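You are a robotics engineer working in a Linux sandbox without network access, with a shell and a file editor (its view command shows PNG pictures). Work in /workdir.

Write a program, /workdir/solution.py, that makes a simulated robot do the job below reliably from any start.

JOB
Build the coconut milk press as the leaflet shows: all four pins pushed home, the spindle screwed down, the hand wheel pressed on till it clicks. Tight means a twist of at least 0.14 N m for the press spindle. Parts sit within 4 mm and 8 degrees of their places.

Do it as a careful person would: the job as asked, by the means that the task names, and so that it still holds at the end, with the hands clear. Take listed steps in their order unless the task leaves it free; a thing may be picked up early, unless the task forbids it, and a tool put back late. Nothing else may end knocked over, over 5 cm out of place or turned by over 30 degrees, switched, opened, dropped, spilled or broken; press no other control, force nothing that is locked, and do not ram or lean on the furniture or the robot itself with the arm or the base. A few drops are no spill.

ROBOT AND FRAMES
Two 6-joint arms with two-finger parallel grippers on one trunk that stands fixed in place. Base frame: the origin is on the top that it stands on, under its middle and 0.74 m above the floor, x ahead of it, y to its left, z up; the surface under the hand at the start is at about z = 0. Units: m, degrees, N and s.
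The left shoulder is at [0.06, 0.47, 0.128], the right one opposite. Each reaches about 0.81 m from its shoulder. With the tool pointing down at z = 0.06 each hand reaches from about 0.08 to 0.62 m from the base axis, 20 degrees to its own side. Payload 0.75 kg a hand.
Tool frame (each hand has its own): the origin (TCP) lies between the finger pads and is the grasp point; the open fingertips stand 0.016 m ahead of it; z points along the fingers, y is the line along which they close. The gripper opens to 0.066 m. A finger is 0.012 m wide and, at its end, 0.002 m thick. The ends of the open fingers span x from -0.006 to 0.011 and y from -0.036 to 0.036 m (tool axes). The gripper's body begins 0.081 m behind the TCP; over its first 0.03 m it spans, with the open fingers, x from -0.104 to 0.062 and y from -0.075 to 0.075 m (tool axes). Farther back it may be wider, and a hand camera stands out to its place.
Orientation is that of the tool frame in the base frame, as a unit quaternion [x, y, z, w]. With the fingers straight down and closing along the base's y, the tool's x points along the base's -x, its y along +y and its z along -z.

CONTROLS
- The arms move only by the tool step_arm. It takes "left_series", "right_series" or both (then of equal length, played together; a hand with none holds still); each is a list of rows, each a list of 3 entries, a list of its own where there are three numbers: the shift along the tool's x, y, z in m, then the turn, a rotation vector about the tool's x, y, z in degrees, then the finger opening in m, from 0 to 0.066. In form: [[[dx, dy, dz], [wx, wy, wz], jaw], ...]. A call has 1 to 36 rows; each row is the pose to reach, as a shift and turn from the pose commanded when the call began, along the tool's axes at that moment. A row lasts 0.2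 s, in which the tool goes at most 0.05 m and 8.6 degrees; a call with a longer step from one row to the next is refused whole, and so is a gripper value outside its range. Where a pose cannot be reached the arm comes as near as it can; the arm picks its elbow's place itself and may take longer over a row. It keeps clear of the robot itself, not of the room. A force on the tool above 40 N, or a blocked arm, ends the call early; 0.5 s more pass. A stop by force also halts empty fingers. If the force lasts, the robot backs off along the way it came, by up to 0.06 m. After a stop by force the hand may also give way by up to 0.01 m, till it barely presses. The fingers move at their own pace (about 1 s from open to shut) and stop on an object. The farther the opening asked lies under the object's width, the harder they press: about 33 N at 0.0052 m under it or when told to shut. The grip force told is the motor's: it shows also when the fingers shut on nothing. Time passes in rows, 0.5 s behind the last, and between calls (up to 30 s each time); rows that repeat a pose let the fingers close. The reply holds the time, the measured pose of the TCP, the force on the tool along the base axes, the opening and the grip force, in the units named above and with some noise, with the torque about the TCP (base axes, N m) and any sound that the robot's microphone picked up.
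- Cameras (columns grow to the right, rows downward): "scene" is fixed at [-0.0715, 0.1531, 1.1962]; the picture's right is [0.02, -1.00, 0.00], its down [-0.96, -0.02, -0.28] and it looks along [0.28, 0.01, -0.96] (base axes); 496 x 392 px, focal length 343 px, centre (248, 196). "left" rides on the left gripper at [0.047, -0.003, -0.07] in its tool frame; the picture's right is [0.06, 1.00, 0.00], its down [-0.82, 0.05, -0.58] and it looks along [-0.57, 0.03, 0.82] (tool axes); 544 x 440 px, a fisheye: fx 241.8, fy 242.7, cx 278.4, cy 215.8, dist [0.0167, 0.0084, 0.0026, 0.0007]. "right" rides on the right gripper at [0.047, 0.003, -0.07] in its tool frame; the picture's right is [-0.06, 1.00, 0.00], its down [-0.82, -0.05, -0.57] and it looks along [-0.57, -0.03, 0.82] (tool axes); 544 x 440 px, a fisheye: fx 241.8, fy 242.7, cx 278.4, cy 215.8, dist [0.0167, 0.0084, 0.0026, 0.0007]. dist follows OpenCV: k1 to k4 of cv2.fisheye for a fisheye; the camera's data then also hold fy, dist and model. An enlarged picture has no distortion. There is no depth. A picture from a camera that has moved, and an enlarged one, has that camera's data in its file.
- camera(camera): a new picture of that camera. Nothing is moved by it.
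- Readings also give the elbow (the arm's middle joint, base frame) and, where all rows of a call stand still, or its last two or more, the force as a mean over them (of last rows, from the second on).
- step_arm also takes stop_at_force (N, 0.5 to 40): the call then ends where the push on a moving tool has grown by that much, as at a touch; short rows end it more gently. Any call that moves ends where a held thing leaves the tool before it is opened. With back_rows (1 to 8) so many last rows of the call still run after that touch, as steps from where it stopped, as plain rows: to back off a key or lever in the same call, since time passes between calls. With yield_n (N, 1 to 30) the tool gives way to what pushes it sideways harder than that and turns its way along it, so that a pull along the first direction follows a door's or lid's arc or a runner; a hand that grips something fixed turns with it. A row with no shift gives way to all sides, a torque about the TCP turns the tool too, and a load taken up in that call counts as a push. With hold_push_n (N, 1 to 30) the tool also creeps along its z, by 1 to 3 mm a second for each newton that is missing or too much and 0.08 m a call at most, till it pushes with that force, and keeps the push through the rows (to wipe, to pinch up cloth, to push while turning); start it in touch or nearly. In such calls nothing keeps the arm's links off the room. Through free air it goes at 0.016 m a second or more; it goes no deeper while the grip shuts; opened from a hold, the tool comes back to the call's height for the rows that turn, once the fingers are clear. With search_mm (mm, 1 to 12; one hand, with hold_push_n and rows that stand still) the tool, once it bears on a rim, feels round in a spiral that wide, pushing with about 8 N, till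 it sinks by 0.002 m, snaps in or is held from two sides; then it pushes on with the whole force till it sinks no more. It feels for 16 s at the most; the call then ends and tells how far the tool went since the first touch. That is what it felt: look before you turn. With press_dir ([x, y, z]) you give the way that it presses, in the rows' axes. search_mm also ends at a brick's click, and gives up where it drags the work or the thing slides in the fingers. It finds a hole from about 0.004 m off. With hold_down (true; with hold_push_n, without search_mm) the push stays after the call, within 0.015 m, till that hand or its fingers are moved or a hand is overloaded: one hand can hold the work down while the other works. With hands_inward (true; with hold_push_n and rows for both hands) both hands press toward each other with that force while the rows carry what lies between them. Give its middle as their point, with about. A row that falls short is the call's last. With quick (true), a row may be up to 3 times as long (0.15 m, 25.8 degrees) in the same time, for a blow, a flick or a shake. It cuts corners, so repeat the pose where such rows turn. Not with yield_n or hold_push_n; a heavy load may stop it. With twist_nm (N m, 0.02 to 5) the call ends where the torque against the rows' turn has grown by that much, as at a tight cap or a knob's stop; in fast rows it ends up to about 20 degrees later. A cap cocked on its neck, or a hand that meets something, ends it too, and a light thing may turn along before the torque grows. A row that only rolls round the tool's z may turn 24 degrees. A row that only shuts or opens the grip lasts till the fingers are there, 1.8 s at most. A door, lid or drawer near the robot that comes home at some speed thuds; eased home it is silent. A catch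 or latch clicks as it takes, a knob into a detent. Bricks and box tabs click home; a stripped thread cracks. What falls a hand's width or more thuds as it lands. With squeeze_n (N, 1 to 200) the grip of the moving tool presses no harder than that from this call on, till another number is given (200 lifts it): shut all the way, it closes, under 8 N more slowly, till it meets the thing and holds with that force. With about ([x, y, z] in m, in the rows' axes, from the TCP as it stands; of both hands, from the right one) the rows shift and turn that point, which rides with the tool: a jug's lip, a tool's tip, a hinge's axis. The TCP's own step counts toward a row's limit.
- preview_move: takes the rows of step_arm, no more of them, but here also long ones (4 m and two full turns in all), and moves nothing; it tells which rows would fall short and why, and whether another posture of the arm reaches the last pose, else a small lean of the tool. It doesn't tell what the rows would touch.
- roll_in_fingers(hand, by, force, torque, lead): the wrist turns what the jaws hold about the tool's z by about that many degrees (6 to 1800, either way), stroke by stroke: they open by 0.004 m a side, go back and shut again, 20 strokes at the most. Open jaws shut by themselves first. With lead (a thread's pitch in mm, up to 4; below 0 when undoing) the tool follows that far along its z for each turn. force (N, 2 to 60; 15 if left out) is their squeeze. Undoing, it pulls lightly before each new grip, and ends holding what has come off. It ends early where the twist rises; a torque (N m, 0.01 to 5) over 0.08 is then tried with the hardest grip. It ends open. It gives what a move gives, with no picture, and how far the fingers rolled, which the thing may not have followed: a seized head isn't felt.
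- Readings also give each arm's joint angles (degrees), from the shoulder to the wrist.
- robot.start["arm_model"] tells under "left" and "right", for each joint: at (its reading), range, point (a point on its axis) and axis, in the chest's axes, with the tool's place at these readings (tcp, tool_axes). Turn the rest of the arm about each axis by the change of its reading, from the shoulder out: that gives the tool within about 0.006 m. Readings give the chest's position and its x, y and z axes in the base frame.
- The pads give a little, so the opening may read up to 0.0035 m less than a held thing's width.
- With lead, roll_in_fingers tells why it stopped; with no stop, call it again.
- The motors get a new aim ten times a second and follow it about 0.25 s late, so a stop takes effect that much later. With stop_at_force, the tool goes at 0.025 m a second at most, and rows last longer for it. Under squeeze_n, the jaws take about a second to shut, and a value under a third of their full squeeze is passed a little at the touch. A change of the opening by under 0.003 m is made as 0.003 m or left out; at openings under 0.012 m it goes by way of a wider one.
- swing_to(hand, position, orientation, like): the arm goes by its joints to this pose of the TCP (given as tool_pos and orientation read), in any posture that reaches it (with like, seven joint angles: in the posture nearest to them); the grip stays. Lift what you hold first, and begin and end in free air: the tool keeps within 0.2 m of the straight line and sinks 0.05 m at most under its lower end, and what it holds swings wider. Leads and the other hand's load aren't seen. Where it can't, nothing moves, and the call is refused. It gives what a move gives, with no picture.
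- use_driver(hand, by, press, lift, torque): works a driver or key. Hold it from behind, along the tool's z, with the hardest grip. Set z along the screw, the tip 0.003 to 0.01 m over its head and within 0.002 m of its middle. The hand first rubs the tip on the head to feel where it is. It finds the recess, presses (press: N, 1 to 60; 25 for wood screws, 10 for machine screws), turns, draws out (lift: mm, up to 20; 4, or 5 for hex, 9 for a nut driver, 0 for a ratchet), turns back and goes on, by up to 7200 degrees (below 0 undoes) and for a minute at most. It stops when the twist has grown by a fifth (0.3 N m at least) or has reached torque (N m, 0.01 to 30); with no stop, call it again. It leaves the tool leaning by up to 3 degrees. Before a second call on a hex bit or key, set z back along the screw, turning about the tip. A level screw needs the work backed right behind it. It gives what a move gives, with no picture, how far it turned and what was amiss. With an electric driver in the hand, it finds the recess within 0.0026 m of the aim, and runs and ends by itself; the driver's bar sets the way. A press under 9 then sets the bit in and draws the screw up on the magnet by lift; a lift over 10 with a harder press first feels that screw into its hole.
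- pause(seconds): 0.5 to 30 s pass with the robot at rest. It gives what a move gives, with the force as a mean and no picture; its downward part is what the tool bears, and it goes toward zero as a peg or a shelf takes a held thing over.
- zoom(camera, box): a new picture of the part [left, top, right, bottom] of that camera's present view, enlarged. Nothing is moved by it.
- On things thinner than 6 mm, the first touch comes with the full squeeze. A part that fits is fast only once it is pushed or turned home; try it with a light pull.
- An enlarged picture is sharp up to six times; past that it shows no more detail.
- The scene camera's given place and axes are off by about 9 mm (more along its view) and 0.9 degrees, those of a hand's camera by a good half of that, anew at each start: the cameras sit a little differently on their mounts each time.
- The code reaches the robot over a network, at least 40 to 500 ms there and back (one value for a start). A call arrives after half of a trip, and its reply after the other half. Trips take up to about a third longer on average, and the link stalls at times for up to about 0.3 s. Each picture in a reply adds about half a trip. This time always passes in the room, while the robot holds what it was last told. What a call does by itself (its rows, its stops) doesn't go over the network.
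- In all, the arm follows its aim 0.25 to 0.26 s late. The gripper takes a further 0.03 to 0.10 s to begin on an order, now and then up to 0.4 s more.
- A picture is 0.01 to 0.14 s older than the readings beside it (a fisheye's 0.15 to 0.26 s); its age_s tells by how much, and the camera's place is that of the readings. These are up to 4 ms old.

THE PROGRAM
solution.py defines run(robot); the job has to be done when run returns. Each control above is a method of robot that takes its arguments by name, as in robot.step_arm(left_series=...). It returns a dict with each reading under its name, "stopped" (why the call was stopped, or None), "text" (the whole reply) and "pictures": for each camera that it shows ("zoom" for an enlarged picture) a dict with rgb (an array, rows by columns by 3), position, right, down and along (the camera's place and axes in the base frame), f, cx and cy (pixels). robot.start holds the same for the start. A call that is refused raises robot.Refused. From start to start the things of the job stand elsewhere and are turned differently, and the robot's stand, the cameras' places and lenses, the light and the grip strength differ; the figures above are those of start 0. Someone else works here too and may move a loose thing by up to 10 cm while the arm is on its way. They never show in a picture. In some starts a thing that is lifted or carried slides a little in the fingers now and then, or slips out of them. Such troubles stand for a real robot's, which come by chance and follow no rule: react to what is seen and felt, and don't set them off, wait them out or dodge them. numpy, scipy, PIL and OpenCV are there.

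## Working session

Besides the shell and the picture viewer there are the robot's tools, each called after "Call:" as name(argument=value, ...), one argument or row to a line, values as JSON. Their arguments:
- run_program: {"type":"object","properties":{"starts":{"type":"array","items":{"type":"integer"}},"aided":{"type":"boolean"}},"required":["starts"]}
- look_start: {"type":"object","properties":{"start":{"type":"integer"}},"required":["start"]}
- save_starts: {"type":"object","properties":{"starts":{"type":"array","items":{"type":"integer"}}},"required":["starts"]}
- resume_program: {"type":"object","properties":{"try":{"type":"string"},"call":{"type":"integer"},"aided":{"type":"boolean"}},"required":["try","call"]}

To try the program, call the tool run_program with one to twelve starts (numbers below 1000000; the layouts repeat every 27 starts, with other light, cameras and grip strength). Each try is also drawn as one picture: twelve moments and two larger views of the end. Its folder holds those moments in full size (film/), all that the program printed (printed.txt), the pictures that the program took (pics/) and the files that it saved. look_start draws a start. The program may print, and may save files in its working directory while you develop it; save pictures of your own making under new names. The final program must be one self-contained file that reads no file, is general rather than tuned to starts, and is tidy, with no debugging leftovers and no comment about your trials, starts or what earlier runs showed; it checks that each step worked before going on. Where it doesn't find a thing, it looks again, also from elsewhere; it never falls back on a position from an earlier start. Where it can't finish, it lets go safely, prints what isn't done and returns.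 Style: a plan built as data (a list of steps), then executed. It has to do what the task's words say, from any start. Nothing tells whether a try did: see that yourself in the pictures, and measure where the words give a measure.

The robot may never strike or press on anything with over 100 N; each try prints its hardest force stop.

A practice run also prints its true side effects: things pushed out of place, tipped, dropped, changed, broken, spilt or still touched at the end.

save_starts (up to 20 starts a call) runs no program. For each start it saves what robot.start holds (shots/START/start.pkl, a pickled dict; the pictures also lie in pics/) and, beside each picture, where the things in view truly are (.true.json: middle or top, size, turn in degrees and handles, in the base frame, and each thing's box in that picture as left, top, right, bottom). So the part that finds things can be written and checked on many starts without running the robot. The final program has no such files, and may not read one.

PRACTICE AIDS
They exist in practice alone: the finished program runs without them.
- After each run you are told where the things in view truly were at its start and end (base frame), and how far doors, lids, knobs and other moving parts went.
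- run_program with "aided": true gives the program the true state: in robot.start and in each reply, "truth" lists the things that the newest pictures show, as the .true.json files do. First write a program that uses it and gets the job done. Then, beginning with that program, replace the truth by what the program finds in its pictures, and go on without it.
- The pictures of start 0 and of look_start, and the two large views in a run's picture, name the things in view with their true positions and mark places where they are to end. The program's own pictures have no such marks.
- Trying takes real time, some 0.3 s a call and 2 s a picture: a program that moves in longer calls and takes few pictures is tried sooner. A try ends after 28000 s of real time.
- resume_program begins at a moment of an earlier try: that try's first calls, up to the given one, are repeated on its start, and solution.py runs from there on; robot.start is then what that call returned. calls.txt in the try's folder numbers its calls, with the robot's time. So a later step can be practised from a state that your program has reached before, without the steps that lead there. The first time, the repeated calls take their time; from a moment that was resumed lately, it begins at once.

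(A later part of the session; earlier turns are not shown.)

View /workdir/runs/018_start1/film.png

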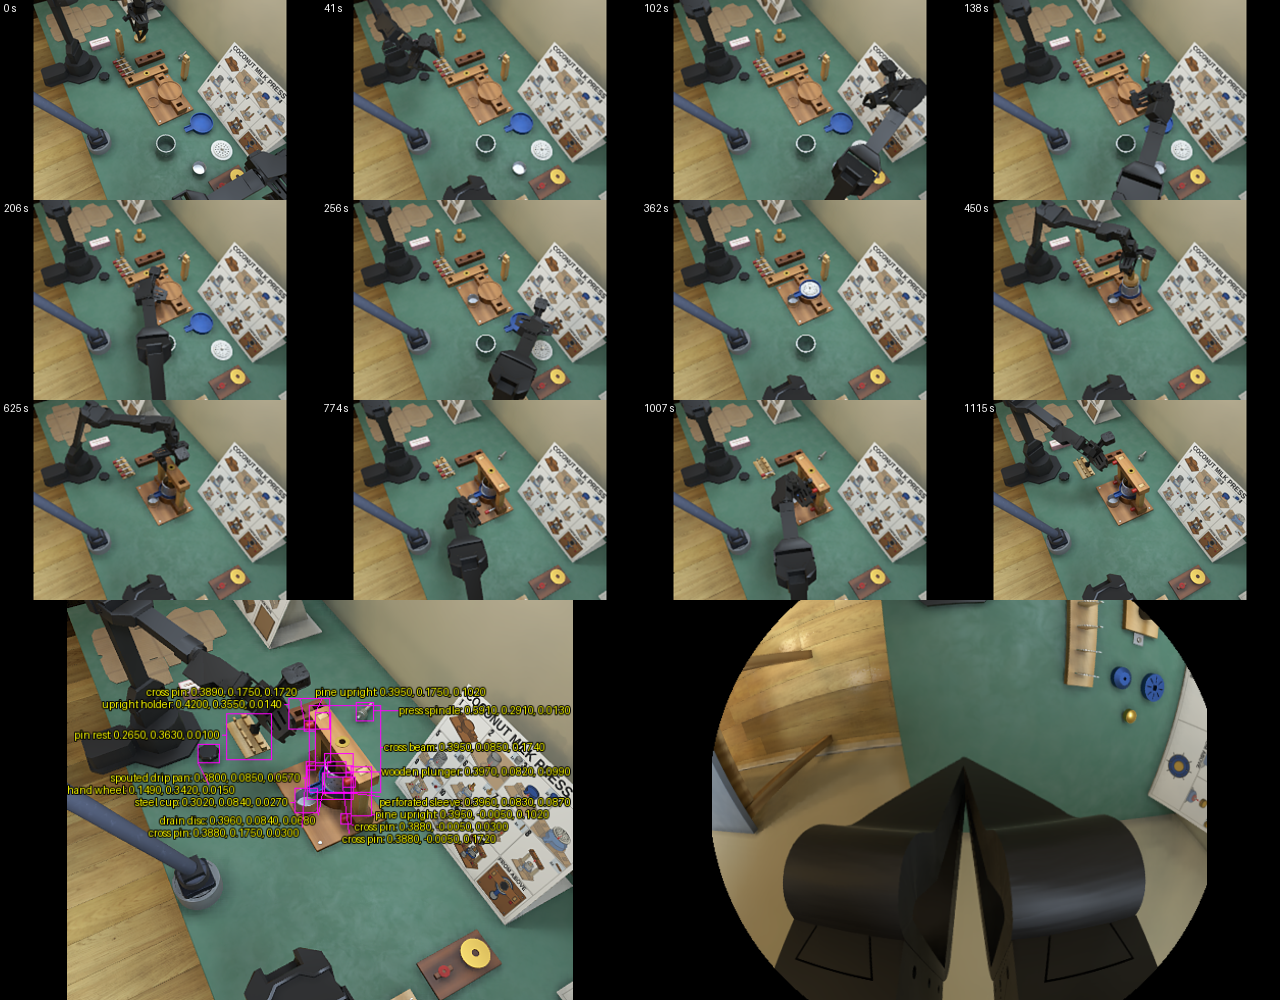

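```bash
cd /workdir; ls src exp runs; wc -l src/*.py exp/*.py
```

```text
exp:
cal_a.py
cal_b.py
cal_c.py
cal_d.py
cal_e.py
cal_f.py
dev.py
devlog.py
e1.py
e2.py
e3.py
e4.py
e5.py
ed.py
fit_base.py
fit_parts.py
fr.py
fw.py
lib0.py
r1.py
r2.py
refine.py
rematch.py
resume.txt
rf_base.py
rf_parts.py
show.py
x1.py
x2.py
x3.py

runs:
002_start0
003_start0
004_start0
005_start0
006_start0
006_start1
006_start5
006_start8
007_start1
007_start2
007_start3
008_start1
009_start0
010_start5
011_start0
012_start1
013_start1
014_start1
015_start1
016_start1
017_start1
018_start1

src:
a_geom.py
b_shapes.py
c_parts.py
d_vision.py
e_arm.py
f_plan.py
g_motion.py
h_kinds.py
j_bench.py
k_fit.py
   111 src/a_geom.py
   206 src/b_shapes.py
    80 src/c_parts.py
   198 src/d_vision.py
   204 src/e_arm.py
   115 src/f_plan.py
   215 src/g_motion.py
    68 src/h_kinds.py
   165 src/j_bench.py
   298 src/k_fit.py
    28 exp/cal_a.py
    69 exp/cal_b.py
    14 exp/cal_c.py
    33 exp/cal_d.py
    15 exp/cal_e.py
    35 exp/cal_f.py
    18 exp/dev.py
    61 exp/devlog.py
    48 exp/e1.py
    48 exp/e2.py
    29 exp/e3.py
    18 exp/e4.py
    17 exp/e5.py
     5 exp/ed.py
    22 exp/fit_base.py
    69 exp/fit_parts.py
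    22 exp/fr.py
   181 exp/fw.py
    72 exp/lib0.py
    45 exp/r1.py
    19 exp/r2.py
    38 exp/refine.py
    15 exp/rematch.py
    12 exp/rf_base.py
    49 exp/rf_parts.py
    19 exp/show.py
    56 exp/x1.py
    16 exp/x2.py
    28 exp/x3.py
  2761 total
```

```bash
cd /workdir; cat src/a_geom.py src/b_shapes.py src/c_parts.py
```

```text
import numpy as np
import cv2
from scipy import ndimage
from scipy.sparse.csgraph import dijkstra
from scipy.spatial import cKDTree
from scipy.spatial.transform import Rotation

MM = 0.001
EX, EY, EZ = np.eye(3)


# ---------------------------------------------------------------- frames

def rot(vector):
    """The rotation matrix of a rotation vector in radians."""
    return cv2.Rodrigues(np.asarray(vector, float))[0]


def rotvec(matrix):
    return Rotation.from_matrix(matrix[:3, :3]).as_rotvec()


def frame(rotation=None, place=(0, 0, 0)):
    result = np.eye(4)
    if rotation is not None:
        result[:3, :3] = rotation
    result[:3, 3] = place
    return result


def shift(x=0.0, y=0.0, z=0.0):
    return frame(None, (x, y, z))


def turn(axis, degrees):
    return frame(rot(np.asarray(axis, float) * np.radians(degrees)))


def twist(six):
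    """The frame of a shift (m) and a rotation vector (radians)."""
    return frame(rot(six[3:6]), six[:3])


def untwist(pose):
    return np.r_[pose[:3, 3], rotvec(pose)]


def inv(pose):
    return frame(pose[:3, :3].T, -pose[:3, :3].T @ pose[:3, 3])


def carry(pose, points):
    return np.asarray(points, float) @ pose[:3, :3].T + pose[:3, 3]


def unit(vector):
    vector = np.asarray(vector, float)
    return vector / (np.linalg.norm(vector, axis=-1, keepdims=True) + 1e-12)


def norm(vector):
    return float(np.linalg.norm(vector))


def angle(a, b):
    """The angle between two directions in degrees."""
    return float(np.degrees(np.arccos(np.clip(unit(a) @ unit(b), -1, 1))))


def wrap(degrees, period=360.0):
    return (degrees + period / 2) % period - period / 2


def heading(vector):
    return float(np.degrees(np.arctan2(vector[1], vector[0])))


def swing(a, b):
    """The shortest rotation that takes direction a to direction b."""
    axis = np.cross(unit(a), unit(b))
    if norm(axis) < 1e-9:
        axis = np.cross(a, EX if abs(unit(a)[0]) < 0.9 else EY)
    return rot(unit(axis) * np.radians(angle(a, b)))


def blend(a, b, part):
    return frame(a[:3, :3] @ rot(rotvec(inv(a) @ b) * part), a[:3, 3] + (b[:3, 3] - a[:3, 3]) * part)


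def gap(a, b):
    """How far two frames lie apart: metres and degrees."""
    return norm(a[:3, 3] - b[:3, 3]), float(np.degrees(norm(rotvec(inv(a) @ b))))


def skew(v):
    return np.array([[0, -v[2], v[1]], [v[2], 0, -v[0]], [-v[1], v[0], 0]], float)


def adjoint(pose):
    """Turns a small twist in the frame `pose` into the same twist in its parent frame."""
    r = pose[:3, :3]
    return np.block([[r, skew(pose[:3, 3]) @ r], [np.zeros((3, 3)), r]])


def doubt(millimetres, degrees, axes=None):
    """The covariance of a pose from its deviations along and about `axes` (its own if None)."""
    cov = np.diag(np.r_[np.ones(3) * millimetres * MM, np.ones(3) * np.radians(degrees)] ** 2)
    if axes is None:
        return cov
    a = adjoint(frame(axes[:3, :3]))
    return a @ cov @ a.T


# ---------------------------------------------------------------- solids (drawn in millimetres)

(TABLE, WOOD, PINE, TEAK, BRASS, BLUE, WHITE, RED, BLACK, STEEL, FINGER, ROBOT) = range(12)
COLOURS = np.array([(75, 120, 95), (190, 138, 88), (215, 170, 105), (140, 95, 75), (245, 220, 110),
                    (60, 100, 200), (200, 200, 205), (180, 40, 40), (70, 70, 74), (190, 190, 195),
                    (35, 35, 32), (45, 45, 48)], float)
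PITCH = 1.2 * MM


def along(a, b):
    """Evenly spaced points on a line, with their tangents."""
    count = max(2, int(round(norm(b - a) / PITCH)))
    return a + np.outer((np.arange(count) + 0.5) / count, b - a), np.tile(unit(b - a), (count, 1))


class Solid:
    """A convex piece that runs from one counter-clockwise outline to another."""

    def __init__(self, low, high, rounded):
        self.low, self.high, self.rounded = low, high, rounded
        corners = np.vstack([low, high])
        self.middle = corners.mean(0)
        self.radius = np.linalg.norm(corners - self.middle, axis=1).max()
        run = np.roll(low, -1, 0) - low + np.roll(high, -1, 0) - high
        self.sides = unit(np.cross(run, high - low + np.roll(high - low, -1, 0)))
        self.axis = unit(np.cross(run[0], run[1]))
        self.normals = np.vstack([self.sides[::3] if rounded else self.sides, -self.axis, self.axis])
        self.offsets = (corners @ self.normals.T).max(0)

    def moved(self, pose):
        return Solid(carry(pose, self.low), carry(pose, self.high), self.rounded)

    def at(self, x=0.0, y=0.0, z=0.0):
        return self.moved(shift(x * MM, y * MM, z * MM))

    def creases(self):
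        rims = (self.low, self.high)
        if self.rounded:
            return [(rim, unit(np.roll(rim, -1, 0) - np.roll(rim, 1, 0))) for rim in rims]
        lines = [(rim, np.roll(rim, -1, 0)) for rim in rims] + [rims]
        return [along(a, b) for starts, ends in lines for a, b in zip(starts, ends)]

    def horizon(self, eye):
        """The lines along which a round side turns away from the eye."""
        if not self.rounded:
            return []
        facing = ((eye - self.low) * self.sides).sum(1) > 0
        return [along(self.low[i], self.high[i]) for i in np.flatnonzero(facing != np.roll(facing, 1))]

    def span(self, eye, rays, grow):
        """Where rays enter and leave it, and through which of its planes."""
        slope = rays @ self.normals.T
        slope[np.abs(slope) < 1e-9] = 1e-9
        reach = (self.offsets + grow - self.normals @ eye) / slope
        entry, leave = np.where(slope < 0, reach, -9.0), np.where(slope > 0, reach, 9.0)
        i, j, rows = entry.argmax(1), leave.argmin(1), np.arange(len(rays))
        return entry[rows, i], leave[rows, j], i, j

    def near(self, eye, rays):
        to = self.middle - eye
        return to @ to - (rays @ to) ** 2 < (self.radius + 2 * MM) ** 2

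    def outside(self, points):
        return (points @ self.normals.T - self.offsets).max(1)


def loft(low, high, z0, z1, rounded=False):
    return Solid(np.c_[low, np.full(len(low), z0)] * MM, np.c_[high, np.full(len(high), z1)] * MM, rounded)


def oblong(x0, x1, y0, y1):
    return np.array([[x0, y0], [x1, y0], [x1, y1], [x0, y1]], float)


def box(x0, x1, y0, y1, z0, z1):
    return loft(oblong(x0, x1, y0, y1), oblong(x0, x1, y0, y1), z0, z1)


def cone(r0, r1, z0, z1, lean=0.0):
    count = 3 * int(12 + 0.8 * max(r0, r1))
    angles = np.arange(count) * 2 * np.pi / count
    ring = np.c_[np.cos(angles), np.sin(angles)]
    return loft(ring * r0, ring * r1 + (lean, 0), z0, z1, True)


def rod(radius, z0, z1):
    return cone(radius, radius, z0, z1)


def cross_bore(radius, x0, x1, y, z):
    return rod(radius, x0, x1).moved(turn(EY, 90)).at(0, y, z)


def block_distance(points, middle, half, rounded):
    """The signed distance from a box or an upright cylinder."""
    off = np.abs(points - middle)
    if rounded:
        off = np.stack([np.hypot(off[:, 0], off[:, 1]) - half[0], off[:, 2] - half[2]], 1)
    else:
        off = off - half
    return np.sqrt((np.maximum(off, 0) ** 2).sum(1)) + np.minimum(off.max(1), 0)


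class Shape:
    """Convex pieces of given materials, less convex holes with the light that reaches into them."""

    def __init__(self, pieces, holes=()):
        self.materials, self.pieces = zip(*pieces)
        self.light, self.holes = zip(*holes) if holes else ((), ())
        corners = np.vstack([np.vstack([s.low, s.high]) for s in self.pieces])
        self.corners = corners
        self.middle = (corners.min(0) + corners.max(0)) / 2
        self.radius = np.linalg.norm(corners - self.middle, axis=1).max()
        self.known_creases = None
        self.blocks = []
        for piece in self.pieces:
            rim = np.vstack([piece.low, piece.high])
            if not any(block_distance(rim, *block).max() < 3 * MM for block in self.blocks):
                upright = piece.rounded and abs(piece.axis[2]) > 0.99
                self.blocks.append(((rim.min(0) + rim.max(0)) / 2, np.ptp(rim, axis=0) / 2, upright))
        self.hollows = [(hole.low.mean(0) + 0.1 * EZ, np.ptp(hole.low, axis=0) / 2 + 0.1 * EZ, True)
                        for hole in self.holes if hole.rounded and hole.radius > 30 * MM]

    def distance(self, points):
        """Roughly how far points lie outside it."""
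        outer = np.min([block_distance(points, *block) for block in self.blocks], axis=0)
        return np.max([outer] + [-block_distance(points, *hollow) for hollow in self.hollows], axis=0)

    def skin(self, spacing=0.013):
        """A few points spread over the surface."""
        points = [self.creases()[0]] + [low + (high - low) * part for piece in self.pieces if piece.rounded
                                        for low, high in [(piece.low, piece.high)] for part in (0.25, 0.5, 0.75)]
        points = np.vstack(points)
        points = points[np.argsort(-np.linalg.norm(points - self.middle, axis=1))]
        return points[np.unique(np.floor(points / spacing) @ (1, 512, 512 ** 2), return_index=True)[1]]

    def inside(self, points):
        def within(solids):
            hit = np.zeros(len(points), bool)
            for solid in solids:
                close = np.flatnonzero(((points - solid.middle) ** 2).sum(1) < (solid.radius + MM) ** 2)
                hit[close] |= solid.outside(points[close]) <= 1e-9
            return hit
        return within(self.pieces) & ~within(self.holes)

    def creases(self):
        """Those edges of the pieces and holes that are edges of the whole."""
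        if self.known_creases is None:
            points, tangents = map(np.vstack, zip(*[c for s in self.pieces + self.holes for c in s.creases()]))
            u = unit(np.cross(tangents, (0.31, 0.57, 0.76)))
            v = np.cross(tangents, u)
            filled = sum(self.inside(points + 0.7 * MM * (u * np.cos(a) + v * np.sin(a))).astype(int)
                         for a in (np.arange(32) + 0.5) * np.pi / 16)
            keep = (filled > 2) & (filled < 30) & (np.abs(filled - 16) > 2)
            self.known_creases = points[keep], tangents[keep]
        return self.known_creases

    def edges(self, eye):
        lines = [self.creases()] + [line for s in self.pieces for line in s.horizon(eye)]
        return tuple(map(np.vstack, zip(*lines)))

    def cast(self, eye, rays, grow=0.0):
        """Depth, material, normal and light where unit rays from the eye first meet it."""
        count = len(rays)
        depth, material = np.full(count, np.inf), np.zeros(count, int)
        normal, light = np.zeros((count, 3)), np.ones(count)
        gaps = []
        for hole, lit in zip(self.holes, self.light):
            i = np.flatnonzero(hole.near(eye, rays))
            if len(i):
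                t0, t1, plane = np.full(count, 9.0), np.full(count, -9.0), np.zeros(count, int)
                t0[i], t1[i], _, plane[i] = hole.span(eye, rays[i], 1e-6 - grow)
                gaps.append((t0, t1, -hole.normals[plane], lit))
        for piece, stuff in zip(self.pieces, self.materials):
            i = np.flatnonzero(piece.near(eye, rays))
            if not len(i):
                continue
            t0, t1, plane, _ = piece.span(eye, rays[i], grow)
            met = (t0 < t1) & (t0 > 0) & (t0 < depth[i])
            i, t0, t1, face, lit = i[met], t0[met], t1[met], piece.normals[plane[met]], np.ones(met.sum())
            for h0, h1, wall, dim in gaps * 2:
                through = (h0[i] <= t0) & (t0 < h1[i])
                t0[through], face[through], lit[through] = h1[i[through]], wall[i[through]], dim
            met = (t0 < t1) & (t0 < depth[i])
            i = i[met]
            depth[i], material[i], normal[i], light[i] = t0[met], stuff, face[met], lit[met]
        return depth, material, normal, light


def render(eye, rays, bodies, grow=0.0):
    """Depth, material, expected colour and light along rays through (shape, pose) bodies on the bench."""
    depth = np.full(len(rays), np.inf)
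    material, up, light = np.full(len(rays), TABLE), np.ones(len(rays)), np.ones(len(rays))
    for shape, pose in bodies:
        to = carry(pose, shape.middle) - eye
        i = np.flatnonzero(to @ to - (rays @ to) ** 2 < (shape.radius + 2 * MM) ** 2)
        if len(i):
            d, m, n, lit = shape.cast(carry(inv(pose), eye), rays[i] @ pose[:3, :3], grow)
            met = d < depth[i]
            i = i[met]
            depth[i], material[i], up[i], light[i] = d[met], m[met], n[met] @ pose[2, :3], lit[met]
    colour = COLOURS[material] * (light * np.clip(0.45 + 0.55 * up, 0.3, 1))[:, None]
    colour[((material == STEEL) & (up < 0.9)) | (material == ROBOT)] = np.nan
    return depth, material, colour, light


# ---------------------------------------------------------------- the kit

PLATE = 10.0
BLOCK_TOP = 46.1
POST_Y = 90.0
CUP_X = -93.0


def joint_holes(z0, z1, pin_z, light):
    """The two mortises of the base or the beam, each with its cross bore."""
    holes = []
    for y in (-POST_Y, POST_Y):
        holes += [(light, box(-13.45, 13.45, y - 9.45, y + 9.45, z0, z1)),
                  (0.4, cross_bore(4.4, -25, -13.45, y, pin_z)), (0.4, cross_bore(4.4, 13.45, 25, y, pin_z))]
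    return holes


def tenon(tip, shoulder):
    full, cut, way = oblong(-12.7, 12.7, -8.85, 8.85), oblong(-11, 11, -7.1, 7.1), np.sign(shoulder - tip)
    chamfer = loft(cut, full, tip, tip + 2) if way > 0 else loft(full, cut, tip - 2, tip)
    return [(PINE, chamfer), (PINE, box(-12.7, 12.7, -8.85, 8.85, *sorted((tip + 2 * way, shoulder))))]


def lobes():
    lobe = (rod(8.3, 15.6, 25.8).at(19.65), cone(8.3, 7.5, 25.8, 30, -3.2).at(19.65))
    return [(BLACK, piece.moved(turn(EZ, 45 * k))) for k in range(8) for piece in lobe]


BASE = Shape([(WOOD, box(-127.7, 61.4, -124.3, 124.3, -1.7, PLATE)),
              (WOOD, box(-24.85, 24.85, -119.75, 119.75, PLATE, BLOCK_TOP)),
              (WOOD, rod(57.9, PLATE, 51.3)), (WOOD, rod(31.4, PLATE, 15.3).at(CUP_X))]
             + [(STEEL, rod(3.8, PLATE, 12).at(x, y)) for x in (-112, 45.9) for y in (-110, 110)],
             [(0.9, rod(53.25, 46.6, 51.3)), (0.9, rod(26.45, PLATE, 15.3).at(CUP_X))]
             + joint_holes(PLATE, BLOCK_TOP, 31.4, 0.4))
CUP = Shape([(STEEL, cone(25.1, 27, 0, 34))], [(1.0, cone(23.5, 25.45, 1.5, 34))])
PAN = Shape([(BLUE, rod(52, 0, 22)), (BLUE, box(-83.85, -47.6, -12.85, 12.85, 5.6, 17.7))],
            [(0.9, rod(48.9, 6.8, 22)), (0.9, box(-83.85, -40, -10.15, 10.15, 6.8, 22))])
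DISC = Shape([(WHITE, rod(45.5, 0, 5)), (WHITE, rod(36.1, 5, 8.65)), (WHITE, cone(36.1, 33, 8.65, 11)),
              (WHITE, rod(6.5, 11, 28.2)), (WHITE, cone(6.5, 5, 28.2, 30))])
SLEEVE = Shape([(STEEL, rod(39.5, 0, 58))], [(0.7, rod(36.4, 0, 58))])
PLUNGER = Shape([(PINE, rod(35, 0, 20.85)), (PINE, rod(13.95, 20.85, 68)), (PINE, cone(13.95, 12, 68, 70))])
UPRIGHT = Shape([(PINE, box(-12.7, 12.7, -14.7, 14.7, 30.5, 141.5))] + tenon(0, 30.5) + tenon(172, 141.5),
                [(0.4, cross_bore(4.5, -12.7, 12.7, 0, z)) for z in (15, 157)])
BEAM = Shape([(WOOD, box(-24.9, 24.9, -114.85, 114.85, 0, 29.75)), (BRASS, rod(16, 29.75, 31.9))],
             [(0.2, rod(7.3, 0, 31.9))] + joint_holes(0, 29.75, 15, 0.5))
PIN = Shape([(RED, cone(6.8, 8.9, 0, 2)), (RED, rod(8.9, 2, 20)), (STEEL, rod(4.05, 20, 71)),
             (STEEL, cone(4.05, 2.4, 71, 76.5))])
SPINDLE = Shape([(STEEL, cone(3.5, 6.3, 0, 5)), (STEEL, rod(6.3, 5, 56)), (STEEL, rod(14.9, 56, 72.3)),
                 (STEEL, rod(4.5, 72.3, 83.5)), (STEEL, cone(4.5, 3.3, 83.5, 86))])
WHEEL = Shape([(BLACK, rod(13, 0, 15.6)), (BLACK, rod(25.4, 15.6, 25.8)), (BLACK, cone(25.4, 22.2, 25.8, 30))] + lobes())
HOLDER = Shape([(TEAK, box(-82, 82, -24.9, 24.9, 0, 27.8))],
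               [(0.5, rod(7.9, 5, 27.8).at(-55))] + [(0.5, box(x - 14.15, x + 14.15, -10.1, 10.1, 5, 27.8)) for x in (0, 55)])
REST = Shape([(PINE, box(0, 72.3, -69.9, 69.9, -1.7, 4.3)), (PINE, box(23.65, 29.4, -69.9, 69.9, 4.3, 19.3)),
              (PINE, box(47.65, 61.45, -69.9, 69.9, 4.3, 19.3))],
             [(0.6, box(23, 63, y - 4.75, y + 4.75, 9, 19.3)) for y in (-54, -18, 18, 54)])


def finger(side):
    """A finger as the hand's camera sees it, with the middle of the closed jaws as its origin."""
    cuts = [(-62, (-29.6, 24.3, 7.9, 52)), (-20, (-14.8, 16, 3.75, 18.25)), (17.6, (-1.5, 8.5, 0, 1.55))]
    rims = [(z, oblong(x0, x1, *sorted((side * y0, side * y1)))) for z, (x0, x1, y0, y1) in cuts]
    return [(stuff, loft(low, high, z0, z1)) for stuff, (z0, low), (z1, high) in zip((ROBOT, FINGER), rims, rims[1:])]


FINGERS = {side: finger(side) for side in (-1, 1)}


def jaws(width):
    return Shape([(stuff, piece.moved(shift(y=side * width / 2))) for side in FINGERS for stuff, piece in FINGERS[side]])


PALM = Shape([(ROBOT, box(*sizes)) for sizes in ((-27, 27, -76, 76, -96, -60), (25, 60, -12, 12, -92, -72),
                                                 (-116, 10, -25, 25, -137, -96), (-38, 38, -38, 38, -225, -130))])
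FOREARM = Shape([(ROBOT, box(-35, 35, -45, 45, -35, 300))])
UPPER_ARM = Shape([(ROBOT, box(-25, 25, -40, 40, 0, 250)), (ROBOT, box(-25, 95, -45, 45, 250, 335))])
FOOT = Shape([(ROBOT, rod(78, 0, 160)), (ROBOT, box(-190, 0, -60, 60, 0, 80))])
TRUNK = Shape([(ROBOT, rod(66, 0, 120).at(-10)), (ROBOT, box(-160, 20, -45, 45, 120, 650)),
               (ROBOT, box(-200, 40, -90, 90, 650, 900))])
```

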